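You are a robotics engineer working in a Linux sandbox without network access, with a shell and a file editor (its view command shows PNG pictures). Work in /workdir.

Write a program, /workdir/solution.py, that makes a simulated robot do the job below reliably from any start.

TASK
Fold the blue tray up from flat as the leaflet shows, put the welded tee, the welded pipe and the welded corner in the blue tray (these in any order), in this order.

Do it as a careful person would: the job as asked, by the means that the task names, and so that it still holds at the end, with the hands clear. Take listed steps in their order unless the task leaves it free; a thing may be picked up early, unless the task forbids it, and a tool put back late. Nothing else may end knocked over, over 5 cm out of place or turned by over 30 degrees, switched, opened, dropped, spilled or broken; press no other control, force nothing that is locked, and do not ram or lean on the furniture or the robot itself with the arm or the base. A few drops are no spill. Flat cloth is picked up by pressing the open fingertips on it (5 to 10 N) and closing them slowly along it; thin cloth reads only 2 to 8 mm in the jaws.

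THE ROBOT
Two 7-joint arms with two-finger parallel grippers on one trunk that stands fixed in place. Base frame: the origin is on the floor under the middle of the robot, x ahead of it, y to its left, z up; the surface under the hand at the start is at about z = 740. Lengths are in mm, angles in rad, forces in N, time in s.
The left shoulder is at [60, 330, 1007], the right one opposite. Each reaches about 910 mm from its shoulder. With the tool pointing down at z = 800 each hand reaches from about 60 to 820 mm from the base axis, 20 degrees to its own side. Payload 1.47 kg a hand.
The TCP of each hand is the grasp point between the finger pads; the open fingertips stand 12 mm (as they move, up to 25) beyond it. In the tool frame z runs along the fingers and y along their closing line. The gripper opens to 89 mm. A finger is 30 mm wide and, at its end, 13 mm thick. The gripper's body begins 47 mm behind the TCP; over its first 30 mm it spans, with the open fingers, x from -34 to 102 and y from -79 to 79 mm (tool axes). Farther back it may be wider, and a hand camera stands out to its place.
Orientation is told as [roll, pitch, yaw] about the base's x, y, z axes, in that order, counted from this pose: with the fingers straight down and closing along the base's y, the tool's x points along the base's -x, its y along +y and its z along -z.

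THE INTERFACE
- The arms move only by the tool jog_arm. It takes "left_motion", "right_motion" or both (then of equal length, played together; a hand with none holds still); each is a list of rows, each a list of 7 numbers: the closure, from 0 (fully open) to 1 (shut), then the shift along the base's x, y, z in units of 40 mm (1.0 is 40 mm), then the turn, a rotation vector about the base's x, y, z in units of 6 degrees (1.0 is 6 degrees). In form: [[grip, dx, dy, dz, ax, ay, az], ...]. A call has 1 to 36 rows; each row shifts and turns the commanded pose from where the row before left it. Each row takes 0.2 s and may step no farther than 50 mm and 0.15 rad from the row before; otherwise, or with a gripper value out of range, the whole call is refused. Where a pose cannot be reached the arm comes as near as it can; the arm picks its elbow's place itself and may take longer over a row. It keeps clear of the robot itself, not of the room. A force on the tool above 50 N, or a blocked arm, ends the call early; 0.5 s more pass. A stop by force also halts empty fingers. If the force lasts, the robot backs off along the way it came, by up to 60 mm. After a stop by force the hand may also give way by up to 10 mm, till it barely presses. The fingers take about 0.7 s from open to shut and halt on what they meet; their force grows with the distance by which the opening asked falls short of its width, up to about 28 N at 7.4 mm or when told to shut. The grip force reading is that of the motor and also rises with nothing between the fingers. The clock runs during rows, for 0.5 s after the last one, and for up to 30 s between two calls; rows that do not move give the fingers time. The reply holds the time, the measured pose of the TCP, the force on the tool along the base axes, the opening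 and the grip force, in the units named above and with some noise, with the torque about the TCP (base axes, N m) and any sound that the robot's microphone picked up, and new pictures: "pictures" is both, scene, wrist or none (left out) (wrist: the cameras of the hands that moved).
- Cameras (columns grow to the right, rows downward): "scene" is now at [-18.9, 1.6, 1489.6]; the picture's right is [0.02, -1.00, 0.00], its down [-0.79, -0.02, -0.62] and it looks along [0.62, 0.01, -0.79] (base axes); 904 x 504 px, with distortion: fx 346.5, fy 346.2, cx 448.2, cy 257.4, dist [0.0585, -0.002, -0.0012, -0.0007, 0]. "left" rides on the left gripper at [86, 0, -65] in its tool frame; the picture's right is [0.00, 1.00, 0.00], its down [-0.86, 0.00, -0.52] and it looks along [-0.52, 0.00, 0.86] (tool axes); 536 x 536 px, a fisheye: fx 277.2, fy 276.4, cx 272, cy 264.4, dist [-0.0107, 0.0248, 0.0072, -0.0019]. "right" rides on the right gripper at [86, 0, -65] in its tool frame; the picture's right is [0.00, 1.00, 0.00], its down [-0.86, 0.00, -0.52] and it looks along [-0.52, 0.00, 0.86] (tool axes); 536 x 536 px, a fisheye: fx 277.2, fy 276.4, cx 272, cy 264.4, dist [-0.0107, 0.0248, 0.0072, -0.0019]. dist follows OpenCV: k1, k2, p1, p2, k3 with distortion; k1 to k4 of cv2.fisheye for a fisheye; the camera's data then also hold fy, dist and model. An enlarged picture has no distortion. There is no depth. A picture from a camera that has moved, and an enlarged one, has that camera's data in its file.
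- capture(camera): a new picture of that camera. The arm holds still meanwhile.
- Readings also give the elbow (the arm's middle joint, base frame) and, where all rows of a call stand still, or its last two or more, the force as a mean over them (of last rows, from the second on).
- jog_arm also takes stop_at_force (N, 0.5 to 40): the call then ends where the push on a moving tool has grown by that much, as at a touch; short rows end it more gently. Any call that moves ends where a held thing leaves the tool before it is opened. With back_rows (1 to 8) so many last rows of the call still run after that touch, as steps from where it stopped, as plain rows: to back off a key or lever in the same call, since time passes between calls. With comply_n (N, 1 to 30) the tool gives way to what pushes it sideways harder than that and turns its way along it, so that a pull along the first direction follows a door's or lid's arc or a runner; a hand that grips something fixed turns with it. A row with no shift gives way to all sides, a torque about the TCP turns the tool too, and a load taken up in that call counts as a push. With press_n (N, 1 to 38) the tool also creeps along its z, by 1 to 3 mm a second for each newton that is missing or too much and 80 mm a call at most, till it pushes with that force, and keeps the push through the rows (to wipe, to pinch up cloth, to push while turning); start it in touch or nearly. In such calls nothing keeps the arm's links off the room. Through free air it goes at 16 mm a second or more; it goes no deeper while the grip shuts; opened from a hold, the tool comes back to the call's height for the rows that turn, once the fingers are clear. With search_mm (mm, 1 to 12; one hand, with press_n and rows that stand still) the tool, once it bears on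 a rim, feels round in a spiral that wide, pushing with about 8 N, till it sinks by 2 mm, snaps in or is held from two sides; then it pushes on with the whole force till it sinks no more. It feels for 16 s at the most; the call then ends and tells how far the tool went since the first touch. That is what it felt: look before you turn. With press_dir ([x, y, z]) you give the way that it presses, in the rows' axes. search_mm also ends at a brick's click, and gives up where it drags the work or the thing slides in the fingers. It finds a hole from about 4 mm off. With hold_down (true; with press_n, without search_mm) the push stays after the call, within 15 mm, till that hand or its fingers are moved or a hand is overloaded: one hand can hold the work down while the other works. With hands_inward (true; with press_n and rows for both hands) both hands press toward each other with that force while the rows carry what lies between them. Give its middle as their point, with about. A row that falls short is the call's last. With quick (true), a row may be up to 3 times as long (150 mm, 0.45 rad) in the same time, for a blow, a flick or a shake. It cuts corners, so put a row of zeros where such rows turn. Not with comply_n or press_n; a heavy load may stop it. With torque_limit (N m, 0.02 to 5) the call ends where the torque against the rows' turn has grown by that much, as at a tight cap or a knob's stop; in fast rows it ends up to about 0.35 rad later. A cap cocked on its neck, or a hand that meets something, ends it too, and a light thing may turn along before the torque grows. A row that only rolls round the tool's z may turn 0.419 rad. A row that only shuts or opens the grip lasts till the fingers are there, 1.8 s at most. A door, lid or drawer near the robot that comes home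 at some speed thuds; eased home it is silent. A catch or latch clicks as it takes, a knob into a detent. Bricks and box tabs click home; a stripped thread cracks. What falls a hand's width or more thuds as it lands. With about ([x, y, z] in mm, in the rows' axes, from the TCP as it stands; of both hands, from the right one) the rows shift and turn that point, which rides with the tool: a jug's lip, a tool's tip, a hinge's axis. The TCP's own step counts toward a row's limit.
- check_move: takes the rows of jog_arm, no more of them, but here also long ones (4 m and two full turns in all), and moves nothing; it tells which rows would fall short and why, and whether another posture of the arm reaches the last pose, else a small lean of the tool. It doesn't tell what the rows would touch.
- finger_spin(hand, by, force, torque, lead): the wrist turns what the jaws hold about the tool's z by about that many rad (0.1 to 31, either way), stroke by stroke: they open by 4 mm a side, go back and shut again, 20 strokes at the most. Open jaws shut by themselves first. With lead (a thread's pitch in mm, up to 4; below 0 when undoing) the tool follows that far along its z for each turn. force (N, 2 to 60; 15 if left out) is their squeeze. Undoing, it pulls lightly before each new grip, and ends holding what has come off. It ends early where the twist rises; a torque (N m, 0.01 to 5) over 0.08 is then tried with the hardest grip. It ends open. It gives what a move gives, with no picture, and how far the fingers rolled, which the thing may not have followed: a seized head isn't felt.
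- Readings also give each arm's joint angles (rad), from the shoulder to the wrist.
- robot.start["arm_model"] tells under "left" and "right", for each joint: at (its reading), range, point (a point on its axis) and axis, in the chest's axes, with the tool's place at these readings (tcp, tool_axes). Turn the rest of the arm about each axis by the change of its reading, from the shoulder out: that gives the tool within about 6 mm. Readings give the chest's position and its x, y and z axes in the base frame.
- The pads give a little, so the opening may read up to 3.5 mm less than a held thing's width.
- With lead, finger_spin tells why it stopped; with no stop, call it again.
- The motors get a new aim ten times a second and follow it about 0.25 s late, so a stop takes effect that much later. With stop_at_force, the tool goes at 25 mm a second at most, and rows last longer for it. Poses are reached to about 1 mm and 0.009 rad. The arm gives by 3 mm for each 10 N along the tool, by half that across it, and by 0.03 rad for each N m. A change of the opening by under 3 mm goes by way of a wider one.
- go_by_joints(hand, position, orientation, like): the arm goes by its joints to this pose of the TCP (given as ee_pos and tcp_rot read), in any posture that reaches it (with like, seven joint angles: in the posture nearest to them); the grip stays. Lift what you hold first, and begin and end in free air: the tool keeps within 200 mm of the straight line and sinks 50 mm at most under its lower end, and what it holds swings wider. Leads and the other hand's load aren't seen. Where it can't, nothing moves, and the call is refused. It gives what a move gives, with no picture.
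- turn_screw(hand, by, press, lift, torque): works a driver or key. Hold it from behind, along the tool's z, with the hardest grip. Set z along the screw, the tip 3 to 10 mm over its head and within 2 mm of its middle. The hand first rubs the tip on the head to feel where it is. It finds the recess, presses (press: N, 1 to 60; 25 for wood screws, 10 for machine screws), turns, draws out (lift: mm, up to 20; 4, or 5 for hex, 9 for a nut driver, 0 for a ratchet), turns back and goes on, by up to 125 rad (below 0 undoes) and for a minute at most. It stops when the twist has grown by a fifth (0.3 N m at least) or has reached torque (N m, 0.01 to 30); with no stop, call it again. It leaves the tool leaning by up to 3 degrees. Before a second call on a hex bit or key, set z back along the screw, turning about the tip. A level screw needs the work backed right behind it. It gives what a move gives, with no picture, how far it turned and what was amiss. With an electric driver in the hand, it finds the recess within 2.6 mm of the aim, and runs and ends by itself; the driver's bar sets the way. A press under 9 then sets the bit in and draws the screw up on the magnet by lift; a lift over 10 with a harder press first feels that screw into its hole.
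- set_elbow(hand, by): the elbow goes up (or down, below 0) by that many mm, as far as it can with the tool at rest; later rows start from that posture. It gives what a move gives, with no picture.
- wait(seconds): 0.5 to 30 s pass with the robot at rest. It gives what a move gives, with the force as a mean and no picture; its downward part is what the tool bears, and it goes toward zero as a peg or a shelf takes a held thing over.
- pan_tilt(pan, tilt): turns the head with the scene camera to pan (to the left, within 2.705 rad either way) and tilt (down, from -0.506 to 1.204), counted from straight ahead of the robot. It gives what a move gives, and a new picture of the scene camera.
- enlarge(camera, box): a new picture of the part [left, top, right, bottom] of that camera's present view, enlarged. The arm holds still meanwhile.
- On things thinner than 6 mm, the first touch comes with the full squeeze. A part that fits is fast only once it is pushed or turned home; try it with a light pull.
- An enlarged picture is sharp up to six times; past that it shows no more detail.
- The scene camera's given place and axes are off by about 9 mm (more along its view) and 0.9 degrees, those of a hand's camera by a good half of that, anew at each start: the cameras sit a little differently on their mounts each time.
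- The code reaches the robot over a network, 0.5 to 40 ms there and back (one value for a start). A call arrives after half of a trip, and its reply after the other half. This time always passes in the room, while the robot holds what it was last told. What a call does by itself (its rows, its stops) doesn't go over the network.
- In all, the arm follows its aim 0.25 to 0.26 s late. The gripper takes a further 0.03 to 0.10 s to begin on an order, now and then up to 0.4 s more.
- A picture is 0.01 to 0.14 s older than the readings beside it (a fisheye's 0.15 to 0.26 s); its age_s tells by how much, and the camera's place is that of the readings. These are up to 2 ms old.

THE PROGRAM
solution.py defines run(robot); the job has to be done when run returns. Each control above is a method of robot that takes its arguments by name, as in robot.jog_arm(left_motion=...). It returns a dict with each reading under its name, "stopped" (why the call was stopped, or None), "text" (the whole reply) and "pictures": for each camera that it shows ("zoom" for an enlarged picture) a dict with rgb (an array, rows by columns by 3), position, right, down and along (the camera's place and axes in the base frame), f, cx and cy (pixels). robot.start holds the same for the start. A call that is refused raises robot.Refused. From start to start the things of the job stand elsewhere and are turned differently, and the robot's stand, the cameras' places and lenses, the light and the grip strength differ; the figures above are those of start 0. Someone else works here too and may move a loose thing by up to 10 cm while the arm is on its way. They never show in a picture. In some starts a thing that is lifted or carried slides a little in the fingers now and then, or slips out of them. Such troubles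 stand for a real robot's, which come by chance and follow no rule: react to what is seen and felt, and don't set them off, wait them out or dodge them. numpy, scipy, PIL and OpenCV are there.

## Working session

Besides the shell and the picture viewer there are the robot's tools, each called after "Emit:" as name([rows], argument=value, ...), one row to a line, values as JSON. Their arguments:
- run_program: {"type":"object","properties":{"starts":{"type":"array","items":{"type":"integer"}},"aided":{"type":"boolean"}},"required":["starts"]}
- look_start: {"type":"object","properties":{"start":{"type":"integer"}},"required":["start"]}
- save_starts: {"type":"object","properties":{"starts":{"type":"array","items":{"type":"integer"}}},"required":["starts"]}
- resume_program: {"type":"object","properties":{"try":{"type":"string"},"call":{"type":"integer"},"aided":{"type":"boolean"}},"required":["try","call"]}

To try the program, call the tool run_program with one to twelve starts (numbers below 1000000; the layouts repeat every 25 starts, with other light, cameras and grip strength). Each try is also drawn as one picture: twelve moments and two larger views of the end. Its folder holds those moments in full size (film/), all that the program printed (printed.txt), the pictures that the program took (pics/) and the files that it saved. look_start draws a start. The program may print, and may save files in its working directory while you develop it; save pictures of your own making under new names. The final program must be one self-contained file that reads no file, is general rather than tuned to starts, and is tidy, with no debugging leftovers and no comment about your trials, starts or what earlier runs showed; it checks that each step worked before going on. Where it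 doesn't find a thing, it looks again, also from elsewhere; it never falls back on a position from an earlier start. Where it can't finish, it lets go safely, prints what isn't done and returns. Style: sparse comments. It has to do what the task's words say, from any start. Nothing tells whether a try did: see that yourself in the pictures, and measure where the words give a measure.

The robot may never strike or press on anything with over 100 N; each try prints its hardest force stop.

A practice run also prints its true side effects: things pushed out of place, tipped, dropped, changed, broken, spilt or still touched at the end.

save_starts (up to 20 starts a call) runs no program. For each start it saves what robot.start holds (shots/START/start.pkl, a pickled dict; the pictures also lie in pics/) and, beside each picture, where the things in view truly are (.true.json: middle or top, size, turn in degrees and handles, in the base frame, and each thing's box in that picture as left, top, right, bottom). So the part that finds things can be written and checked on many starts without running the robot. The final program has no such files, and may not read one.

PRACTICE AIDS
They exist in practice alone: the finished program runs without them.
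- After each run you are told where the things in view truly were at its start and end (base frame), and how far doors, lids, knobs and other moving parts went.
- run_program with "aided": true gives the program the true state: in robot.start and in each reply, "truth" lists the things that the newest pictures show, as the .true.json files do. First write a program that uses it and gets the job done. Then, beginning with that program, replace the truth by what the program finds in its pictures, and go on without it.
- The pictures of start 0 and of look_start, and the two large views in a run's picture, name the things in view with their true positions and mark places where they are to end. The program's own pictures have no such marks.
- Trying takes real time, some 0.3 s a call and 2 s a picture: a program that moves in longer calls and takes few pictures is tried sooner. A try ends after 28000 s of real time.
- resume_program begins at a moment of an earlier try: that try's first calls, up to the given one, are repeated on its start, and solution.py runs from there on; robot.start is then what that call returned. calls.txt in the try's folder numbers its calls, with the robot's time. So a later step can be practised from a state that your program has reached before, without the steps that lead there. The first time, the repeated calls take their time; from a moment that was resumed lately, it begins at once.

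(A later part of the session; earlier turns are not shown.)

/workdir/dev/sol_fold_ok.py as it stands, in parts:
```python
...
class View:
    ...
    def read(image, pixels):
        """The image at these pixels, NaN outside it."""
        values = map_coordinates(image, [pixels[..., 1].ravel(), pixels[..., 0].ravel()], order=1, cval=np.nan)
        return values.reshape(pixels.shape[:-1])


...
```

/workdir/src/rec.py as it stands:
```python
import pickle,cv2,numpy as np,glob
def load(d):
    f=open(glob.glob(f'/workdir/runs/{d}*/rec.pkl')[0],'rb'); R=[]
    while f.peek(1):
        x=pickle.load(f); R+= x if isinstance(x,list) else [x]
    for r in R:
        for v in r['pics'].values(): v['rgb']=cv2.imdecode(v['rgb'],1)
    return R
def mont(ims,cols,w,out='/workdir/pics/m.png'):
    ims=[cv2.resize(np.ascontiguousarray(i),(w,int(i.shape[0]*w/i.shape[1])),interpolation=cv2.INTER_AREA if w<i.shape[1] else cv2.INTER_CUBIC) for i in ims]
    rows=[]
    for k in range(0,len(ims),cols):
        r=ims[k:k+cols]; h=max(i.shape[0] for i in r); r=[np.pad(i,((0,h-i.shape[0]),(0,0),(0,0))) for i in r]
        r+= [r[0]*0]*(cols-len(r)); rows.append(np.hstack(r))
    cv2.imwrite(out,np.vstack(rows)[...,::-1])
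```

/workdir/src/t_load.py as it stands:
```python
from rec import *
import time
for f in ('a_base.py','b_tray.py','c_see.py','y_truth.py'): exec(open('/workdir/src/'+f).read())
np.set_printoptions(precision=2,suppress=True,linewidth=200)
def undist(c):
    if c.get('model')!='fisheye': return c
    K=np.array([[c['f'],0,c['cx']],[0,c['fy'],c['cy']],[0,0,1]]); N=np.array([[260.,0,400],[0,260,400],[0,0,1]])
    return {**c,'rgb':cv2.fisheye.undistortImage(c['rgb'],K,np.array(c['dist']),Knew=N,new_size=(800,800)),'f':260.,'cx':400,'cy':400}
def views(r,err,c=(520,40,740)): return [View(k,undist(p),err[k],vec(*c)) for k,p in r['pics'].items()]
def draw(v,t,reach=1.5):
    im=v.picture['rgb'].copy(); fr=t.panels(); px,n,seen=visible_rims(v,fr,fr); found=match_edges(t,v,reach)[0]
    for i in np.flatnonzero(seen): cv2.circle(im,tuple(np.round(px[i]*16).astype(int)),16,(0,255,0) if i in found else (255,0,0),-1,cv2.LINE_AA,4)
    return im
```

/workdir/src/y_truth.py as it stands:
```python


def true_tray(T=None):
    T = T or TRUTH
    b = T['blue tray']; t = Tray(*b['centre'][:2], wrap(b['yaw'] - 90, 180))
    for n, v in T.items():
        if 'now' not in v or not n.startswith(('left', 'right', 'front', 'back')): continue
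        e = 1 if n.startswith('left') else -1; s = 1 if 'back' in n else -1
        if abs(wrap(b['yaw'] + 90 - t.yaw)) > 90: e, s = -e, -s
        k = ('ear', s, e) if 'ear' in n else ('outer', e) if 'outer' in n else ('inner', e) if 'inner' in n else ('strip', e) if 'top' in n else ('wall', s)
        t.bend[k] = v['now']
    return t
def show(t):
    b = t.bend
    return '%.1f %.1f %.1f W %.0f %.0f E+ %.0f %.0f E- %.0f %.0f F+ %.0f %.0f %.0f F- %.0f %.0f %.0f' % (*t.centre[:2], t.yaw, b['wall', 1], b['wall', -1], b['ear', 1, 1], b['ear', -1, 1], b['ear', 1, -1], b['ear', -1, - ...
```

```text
           ~~~~~~~~~^^^^^^^^^^^^^^^^^^^^
  File "solution.py", line 832, in _both2
    return _both(s,ways,step,swing,**kw)
  File "solution.py", line 148, in both
    raise Trouble(stopped)
<run_path>.Trouble: out of reach

start 34: the program crashed; ended at 37 s after 20 calls; force stops 0; side effects: none; picture: runs/058_start34/film.png
truly, at the start (base frame, mm): blue tray middle [564.0, 167.0, 742.0], turned -134.0 degrees; welded tee middle [512.0, 396.0, 758.0], turned -21.0 degrees; blue tray inside top [566.0, 165.0, 744.0], turned -134.0 degrees; welded pipe middle [649.0, -130.0, 760.0], turned -80.0 degrees; welded corner middle [604.0, -58.0, 758.0], turned -148.0 degrees; blue tray right inner wall middle [418.0, 17.0, 742.0], turned to -0.0 degrees (shut 90.0, open 0.0); blue tray right back ear middle [539.0, 3.0, 745.0], turned to -0.0 degrees (shut 90.0, open 0.0); blue tray front wall middle [493.0, 236.0, 742.0], turned to 0.8 degrees (shut 90.0, open 0.0); blue tray right wall top middle [442.0, 42.0, 742.0], turned to -0.0 degrees (shut 90.0, open 0.0); blue tray right outer wall middle [466.0, 67.0, 742.0], turned to 0.1 degrees (shut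 90.0, open 0.0); blue tray left front ear middle [588.0, 332.0, 742.0], turned to -0.0 degrees (shut 90.0, open 0.0); blue tray right front ear middle [400.0, 138.0, 742.0], turned to 0.4 degrees (shut 90.0, open 0.0); blue tray left outer wall middle [661.0, 268.0, 744.0], turned to 2.7 degrees (shut 90.0, open 0.0); blue tray left wall top middle [685.0, 293.0, 745.0], turned to -0.6 degrees (shut 90.0, open 0.0); blue tray back wall middle [634.0, 99.0, 745.0], turned to 2.2 degrees (shut 90.0, open 0.0); blue tray left inner wall middle [709.0, 318.0, 746.0], turned to -1.3 degrees (shut 90.0, open 0.0)
truly, at the end (base frame, mm): blue tray middle [564.0, 167.0, 742.0], turned -134.0 degrees; welded tee middle [512.0, 396.0, 758.0], turned -21.0 degrees; blue tray inside top [566.0, 165.0, 744.0], turned -134.0 degrees; welded pipe middle [649.0, -130.0, 760.0], turned -80.0 degrees; welded corner middle [604.0, -58.0, 758.0], turned -148.0 degrees; blue tray front wall middle [493.0, 236.0, 742.0], turned to 0.8 degrees (shut 90.0, open 0.0); blue tray right front ear middle [400.0, 138.0, 742.0], turned to 0.4 degrees (shut 90.0, open 0.0); blue tray right outer wall middle [466.0, 67.0, 742.0], turned to 0.1 degrees (shut 90.0, open 0.0); blue tray left front ear middle [588.0, 332.0, 742.0], turned to -0.0 degrees (shut 90.0, open 0.0); blue tray back wall middle [634.0, 99.0, 745.0], turned to 2.2 degrees (shut 90.0, open 0.0); blue tray left outer wall middle [661.0, 268.0, 744.0], turned to 2.7 degrees (shut 90.0, open 0.0); blue tray right wall top middle [442.0, 42.0, 742.0], turned to -0.0 degrees (shut 90.0, open 0.0); blue tray right back ear middle [539.0, 3.0, 745.0], turned to -0.0 degrees (shut 90.0, open 0.0); blue tray left wall top middle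 [685.0, 293.0, 745.0], turned to -0.6 degrees (shut 90.0, open 0.0); blue tray right inner wall middle [418.0, 17.0, 742.0], turned to -0.0 degrees (shut 90.0, open 0.0); blue tray left back ear middle [727.0, 197.0, 745.0], turned to 1.0 degrees (shut 90.0, open 0.0)
truly, parts that move: blue tray right inner wall turns from 90 (shut) to 0 (open) degrees: -0 at the start, -0 to -0 on the way, -0 at the end; blue tray right back ear turns from 90 (shut) to 0 (open) degrees: -0 at the start, -0 to -0 on the way, -0 at the end; blue tray front wall turns from 90 (shut) to 0 (open) degrees: 0.8 at the start, 0.8 to 0.8 on the way, 0.8 at the end; blue tray right wall top turns from 90 (shut) to 0 (open) degrees: -0 at the start, -0 to -0 on the way, -0 at the end; blue tray right outer wall turns from 90 (shut) to 0 (open) degrees: 0.1 at the start, 0.1 to 0.1 on the way, 0.1 at the end; blue tray left front ear turns from 90 (shut) to 0 (open) degrees: -0 at the start, -0 to -0 on the way, -0 at the end; blue tray right front ear turns from 90 (shut) to 0 (open) degrees: 0.4 at the start, 0.4 to 0.4 on the way, 0.4 at the end; blue tray left outer wall turns from 90 (shut) to 0 (open) degrees: 2.7 at the start, 2.7 to 2.7 on the way, 2.7 at the end
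  > 20 right hand out of reach, approached as far as the arm can: row 4 (row 4: the arm is stretched; short by 5.0 mm and 0.052 rad)
Traceback (most recent call last):
  File "solution.py", line 902, in run
    a.rest(*HANDS); E.turn_head(0, 0.9); t = E.search(Tray(0, 0, 0)); t = E.calibrate(t)
                                                                          ~~~~~~~~~~~^^^
  File "solution.py", line 496, in calibrate
    self.arms.move(hand, (middle + rz(yaw) @ vec(-80, 0, 220), rz(yaw) @ DOWN, 0), *STILL * 2)
    ~~~~~~~~~~~~~~^^^^^^^^^^^^^^^^^^^^^^^^^^^^^^^^^^^^^^^^^^^^^^^^^^^^^^^^^^^^^^^^^^^^^^^^^^^^
  File "solution.py", line 863, in _mv2
    if h not in WATCH or not TRUTH: return _mv(s, h, *way, **kw)
                                           ~~~^^^^^^^^^^^^^^^^^^
  File "solution.py", line 155, in move
    return self.both({hand: way}, **how)
           ~~~~~~~~~^^^^^^^^^^^^^^^^^^^^
  File "solution.py", line 832, in _both2
    return _both(s,ways,step,swing,**kw)
  File "solution.py", line 148, in both
    raise Trouble(stopped)
<run_path>.Trouble: out of reach

start 35: the program crashed; ended at 36 s after 19 calls; force stops 0; side effects: none; picture: runs/058_start35/film.png
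truly, at the start (base frame, mm): blue tray middle [578.0, 138.0, 741.0], turned -104.0 degrees; welded tee middle [518.0, 382.0, 758.0], turned -28.0 degrees; blue tray inside top [582.0, 137.0, 743.0], turned -104.0 degrees; welded pipe middle [634.0, -127.0, 760.0], turned -81.0 degrees; welded corner middle [664.0, -217.0, 758.0], turned -113.0 degrees; blue tray right inner wall middle [526.0, -64.0, 741.0], turned to 0.0 degrees (shut 90.0, open 0.0); blue tray front wall middle [483.0, 163.0, 741.0], turned to 0.0 degrees (shut 90.0, open 0.0); blue tray right wall top middle [534.0, -31.0, 741.0], turned to 0.0 degrees (shut 90.0, open 0.0); blue tray left front ear middle [518.0, 293.0, 741.0], turned to 0.0 degrees (shut 90.0, open 0.0); blue tray right front ear middle [451.0, 32.0, 741.0], turned to 0.0 degrees (shut 90.0, open 0.0); blue tray right outer wall middle [543.0, 3.0, 741.0], turned to 0.0 degrees (shut 90.0, open 0.0); blue tray left outer wall middle [613.0, 274.0, 741.0], turned to 0.0 degrees (shut 90.0, open 0.0); blue tray left wall top middle [622.0, 308.0, 741.0], turned to 0.0 degrees (shut 90.0, open 0.0); blue tray right back ear middle [638.0, -17.0, 741.0], turned to 0.0 degrees (shut 90.0, open 0.0); blue tray left inner wall middle [630.0, 341.0, 741.0], turned to 0.0 degrees (shut 90.0, open 0.0); blue tray back wall middle [673.0, 114.0, 741.0], turned to 0.0 degrees (shut 90.0, open 0.0)
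truly, at the end (base frame, mm): blue tray middle [578.0, 138.0, 741.0], turned -104.0 degrees; welded tee middle [518.0, 382.0, 758.0], turned -28.0 degrees; blue tray inside top [582.0, 137.0, 743.0], turned -104.0 degrees; welded pipe middle [634.0, -127.0, 760.0], turned -81.0 degrees; welded corner middle [664.0, -217.0, 758.0], turned -113.0 degrees; blue tray front wall middle [483.0, 163.0, 741.0], turned to 0.0 degrees (shut 90.0, open 0.0); blue tray left front ear middle [518.0, 293.0, 741.0], turned to 0.0 degrees (shut 90.0, open 0.0); blue tray left outer wall middle [613.0, 274.0, 741.0], turned to 0.0 degrees (shut 90.0, open 0.0); blue tray left wall top middle [622.0, 308.0, 741.0], turned to 0.0 degrees (shut 90.0, open 0.0); blue tray back wall middle [673.0, 114.0, 741.0], turned to 0.0 degrees (shut 90.0, open 0.0); blue tray right front ear middle [451.0, 32.0, 741.0], turned to 0.0 degrees (shut 90.0, open 0.0); blue tray right outer wall middle [543.0, 3.0, 741.0], turned to 0.0 degrees (shut 90.0, open 0.0); blue tray left back ear middle [705.0, 245.0, 741.0], turned to 0.0 degrees (shut 90.0, open 0.0); blue tray left inner wall middle [630.0, 341.0, 741.0], turned to 0.0 degrees (shut 90.0, open 0.0); blue tray right wall top middle [534.0, -31.0, 741.0], turned to 0.0 degrees (shut 90.0, open 0.0); blue tray right back ear middle [638.0, -17.0, 741.0], turned to 0.0 degrees (shut 90.0, open 0.0)
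truly, parts that move: blue tray right inner wall turns from 90 (shut) to 0 (open) degrees: 0 at the start, 0 to 0 on the way, 0 at the end; blue tray front wall turns from 90 (shut) to 0 (open) degrees: 0 at the start, 0 to 0 on the way, 0 at the end; blue tray right wall top turns from 90 (shut) to 0 (open) degrees: 0 at the start, 0 to 0 on the way, 0 at the end; blue tray left front ear turns from 90 (shut) to 0 (open) degrees: 0 at the start, 0 to 0 on the way, 0 at the end; blue tray right front ear turns from 90 (shut) to 0 (open) degrees: 0 at the start, 0 to 0 on the way, 0 at the end; blue tray right outer wall turns from 90 (shut) to 0 (open) degrees: 0 at the start, 0 to 0 on the way, 0 at the end; blue tray left outer wall turns from 90 (shut) to 0 (open) degrees: 0 at the start, 0 to 0 on the way, 0 at the end; blue tray left wall top turns from 90 (shut) to 0 (open) degrees: 0 at the start, 0 to 0 on the way, 0 at the end
  > 19 right hand out of reach, approached as far as the arm can: row 6 (row 6: the arm is stretched; short by 3.0 mm and 0.035 rad)
Traceback (most recent call last):
  File "solution.py", line 902, in run
    a.rest(*HANDS); E.turn_head(0, 0.9); t = E.search(Tray(0, 0, 0)); t = E.calibrate(t)
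                                                                          ~~~~~~~~~~~^^^
  File "solution.py", line 496, in calibrate
    self.arms.move(hand, (middle + rz(yaw) @ vec(-80, 0, 220), rz(yaw) @ DOWN, 0), *STILL * 2)
    ~~~~~~~~~~~~~~^^^^^^^^^^^^^^^^^^^^^^^^^^^^^^^^^^^^^^^^^^^^^^^^^^^^^^^^^^^^^^^^^^^^^^^^^^^^
  File "solution.py", line 863, in _mv2
    if h not in WATCH or not TRUTH: return _mv(s, h, *way, **kw)
                                           ~~~^^^^^^^^^^^^^^^^^^
  File "solution.py", line 155, in move
    return self.both({hand: way}, **how)
           ~~~~~~~~~^^^^^^^^^^^^^^^^^^^^
  File "solution.py", line 832, in _both2
    return _both(s,ways,step,swing,**kw)
  File "solution.py", line 148, in both
    raise Trouble(stopped)
<run_path>.Trouble: out of reach

start 36: the program crashed; ended at 35 s after 19 calls; force stops 0; side effects: none; picture: runs/058_start36/film.png
truly, at the start (base frame, mm): blue tray middle [574.0, 167.0, 741.0], turned 61.0 degrees; welded tee middle [449.0, 366.0, 758.0], turned 39.0 degrees; blue tray inside top [571.0, 169.0, 743.0], turned 61.0 degrees; welded pipe middle [635.0, -192.0, 760.0], turned -94.0 degrees; welded corner middle [433.0, -64.0, 758.0], turned 144.0 degrees; blue tray left inner wall middle [474.0, -16.0, 741.0], turned to 0.0 degrees (shut 90.0, open 0.0); blue tray left wall top middle [490.0, 14.0, 741.0], turned to 0.0 degrees (shut 90.0, open 0.0); blue tray left outer wall middle [507.0, 45.0, 741.0], turned to 0.0 degrees (shut 90.0, open 0.0); blue tray left front ear middle [594.0, 3.0, 741.0], turned to 0.0 degrees (shut 90.0, open 0.0); blue tray back wall middle [488.0, 215.0, 741.0], turned to 0.0 degrees (shut 90.0, open 0.0); blue tray left back ear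 middle [425.0, 96.0, 741.0], turned to 0.0 degrees (shut 90.0, open 0.0); blue tray right back ear middle [554.0, 332.0, 741.0], turned to 0.0 degrees (shut 90.0, open 0.0); blue tray right outer wall middle [642.0, 290.0, 741.0], turned to 0.0 degrees (shut 90.0, open 0.0); blue tray front wall middle [660.0, 120.0, 741.0], turned to 0.0 degrees (shut 90.0, open 0.0); blue tray right wall top middle [659.0, 321.0, 741.0], turned to 0.0 degrees (shut 90.0, open 0.0)
truly, at the end (base frame, mm): blue tray middle [574.0, 167.0, 741.0], turned 61.0 degrees; welded tee middle [449.0, 366.0, 758.0], turned 39.0 degrees; blue tray inside top [571.0, 169.0, 743.0], turned 61.0 degrees; welded pipe middle [635.0, -192.0, 760.0], turned -94.0 degrees; welded corner middle [433.0, -64.0, 758.0], turned 144.0 degrees; blue tray back wall middle [488.0, 215.0, 741.0], turned to 0.0 degrees (shut 90.0, open 0.0); blue tray left back ear middle [425.0, 96.0, 741.0], turned to 0.0 degrees (shut 90.0, open 0.0); blue tray right back ear middle [554.0, 332.0, 741.0], turned to 0.0 degrees (shut 90.0, open 0.0); blue tray left outer wall middle [507.0, 45.0, 741.0], turned to 0.0 degrees (shut 90.0, open 0.0); blue tray right outer wall middle [642.0, 290.0, 741.0], turned to 0.0 degrees (shut 90.0, open 0.0); blue tray front wall middle [660.0, 120.0, 741.0], turned to 0.0 degrees (shut 90.0, open 0.0); blue tray left wall top middle [490.0, 14.0, 741.0], turned to 0.0 degrees (shut 90.0, open 0.0); blue tray right wall top middle [659.0, 321.0, 741.0], turned to 0.0 degrees (shut 90.0, open 0.0); blue tray left front ear middle [594.0, 3.0, 741.0], turned to 0.0 degrees (shut 90.0, open 0.0); blue tray left inner wall middle [474.0, -16.0, 741.0], turned to 0.0 degrees (shut 90.0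, open 0.0); blue tray right front ear middle [724.0, 239.0, 741.0], turned to 0.0 degrees (shut 90.0, open 0.0)
truly, parts that move: blue tray left inner wall turns from 90 (shut) to 0 (open) degrees: 0 at the start, 0 to 0 on the way, 0 at the end; blue tray left wall top turns from 90 (shut) to 0 (open) degrees: 0 at the start, 0 to 0 on the way, 0 at the end; blue tray left outer wall turns from 90 (shut) to 0 (open) degrees: 0 at the start, 0 to 0 on the way, 0 at the end; blue tray left front ear turns from 90 (shut) to 0 (open) degrees: 0 at the start, 0 to 0 on the way, 0 at the end; blue tray back wall turns from 90 (shut) to 0 (open) degrees: 0 at the start, 0 to 0 on the way, 0 at the end; blue tray left back ear turns from 90 (shut) to 0 (open) degrees: 0 at the start, 0 to 0 on the way, 0 at the end; blue tray right back ear turns from 90 (shut) to 0 (open) degrees: 0 at the start, 0 to 0 on the way, 0 at the end; blue tray right outer wall turns from 90 (shut) to 0 (open) degrees: 0 at the start, 0 to 0 on the way, 0 at the end
  > 19 right hand out of reach, approached as far as the arm can: row 5 (row 5: the arm is stretched; short by 6.0 mm and 0.07 rad)
Traceback (most recent call last):
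  File "solution.py", line 902, in run
    a.rest(*HANDS); E.turn_head(0, 0.9); t = E.search(Tray(0, 0, 0)); t = E.calibrate(t)
                                                                          ~~~~~~~~~~~^^^
  File "solution.py", line 496, in calibrate
    self.arms.move(hand, (middle + rz(yaw) @ vec(-80, 0, 220), rz(yaw) @ DOWN, 0), *STILL * 2)
    ~~~~~~~~~~~~~~^^^^^^^^^^^^^^^^^^^^^^^^^^^^^^^^^^^^^^^^^^^^^^^^^^^^^^^^^^^^^^^^^^^^^^^^^^^^
  File "solution.py", line 863, in _mv2
    if h not in WATCH or not TRUTH: return _mv(s, h, *way, **kw)
                                           ~~~^^^^^^^^^^^^^^^^^^
  File "solution.py", line 155, in move
    return self.both({hand: way}, **how)
           ~~~~~~~~~^^^^^^^^^^^^^^^^^^^^
  File "solution.py", line 832, in _both2
    return _both(s,ways,step,swing,**kw)
  File "solution.py", line 148, in both
    raise Trouble(stopped)
<run_path>.Trouble: out of reach
```

```bash
cd /workdir/src; cat > t2.py <<'E'
exec(open('t_load.py').read())
ims=[]
for s in (25,26,29,30):
    R=load(f'058_start{s}')
    for r in R[-6:]:
        for k,p in r['pics'].items(): ims.append(cv2.resize(p['rgb'],(300,300)))
mont(ims,6,300)
E
python3 t2.py
```

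```text
(no output)
```

View /workdir/pics/m.png

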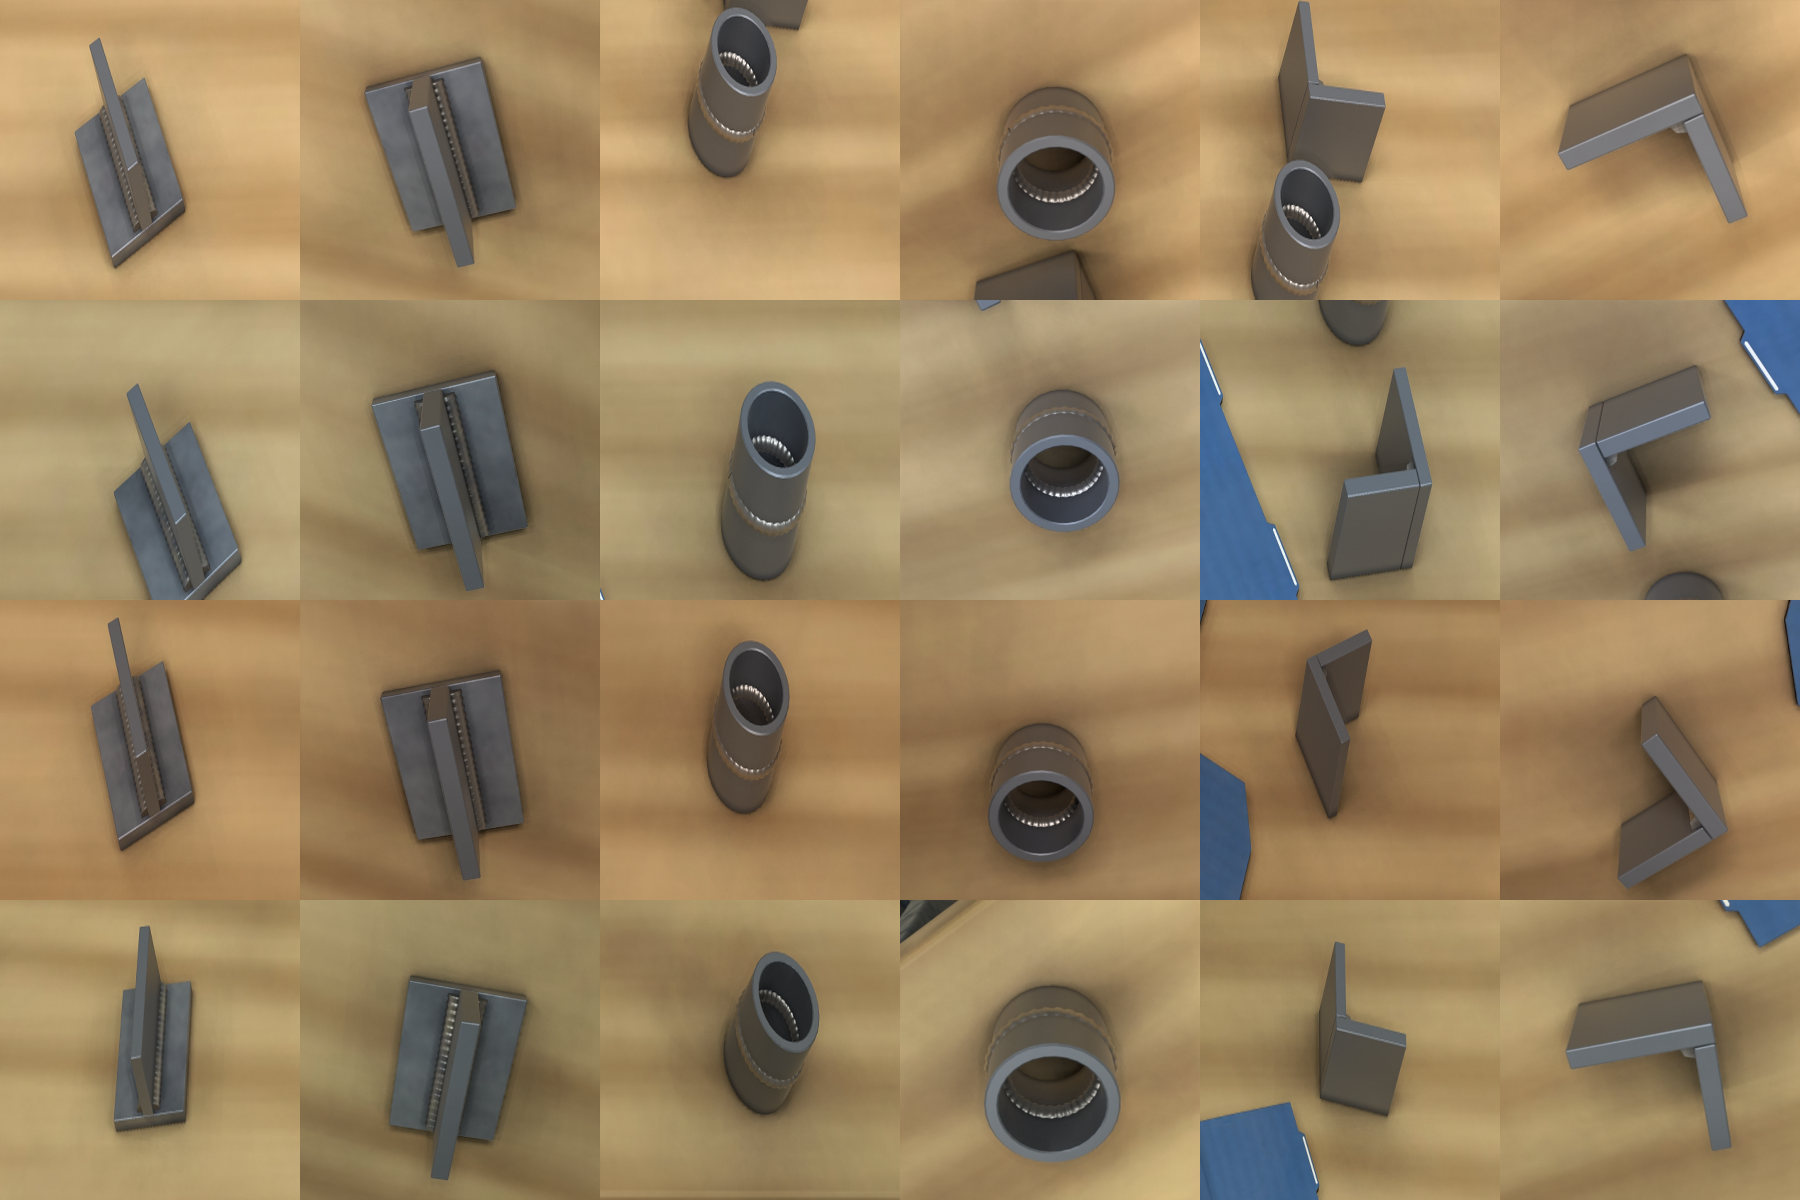

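```bash
cd /workdir/src; cat > t2.py <<'E'
exec(open('t_load.py').read())
ims=[]
def g(p):
    rgb=cv2.GaussianBlur(p['rgb'].astype(np.float32),(0,0),1.2); c=(rgb[...,2]-rgb[...,0])/(rgb.sum(2)+10); w=np.median(c)
    s=np.clip((c-w)/0.04-1,-1,1); s=np.minimum(s,np.clip((0.15-c)/0.03,-1,1))
    return np.dstack([(s*127+128).astype(np.uint8)]*3)
for s in (26,29):
    R=load(f'058_start{s}')
    for r in R[-6:]:
        for k,p in r['pics'].items(): ims.append(cv2.resize(g(p),(300,300)))
mont(ims,6,300,'/workdir/pics/a.png')
ims=[]
for s in (25,28,33,34):
    p=load(f'058_start{s}')[0]['pics']['scene']; ims+=[p['rgb'],g(p)]
mont(ims,2,900,'/workdir/pics/b.png')
cv2.imwrite('/workdir/pics/m.png',np.vstack([cv2.imread('/workdir/pics/a.png'),cv2.imread('/workdir/pics/b.png')]))
E
python3 t2.py
```

```text
(no output)
```

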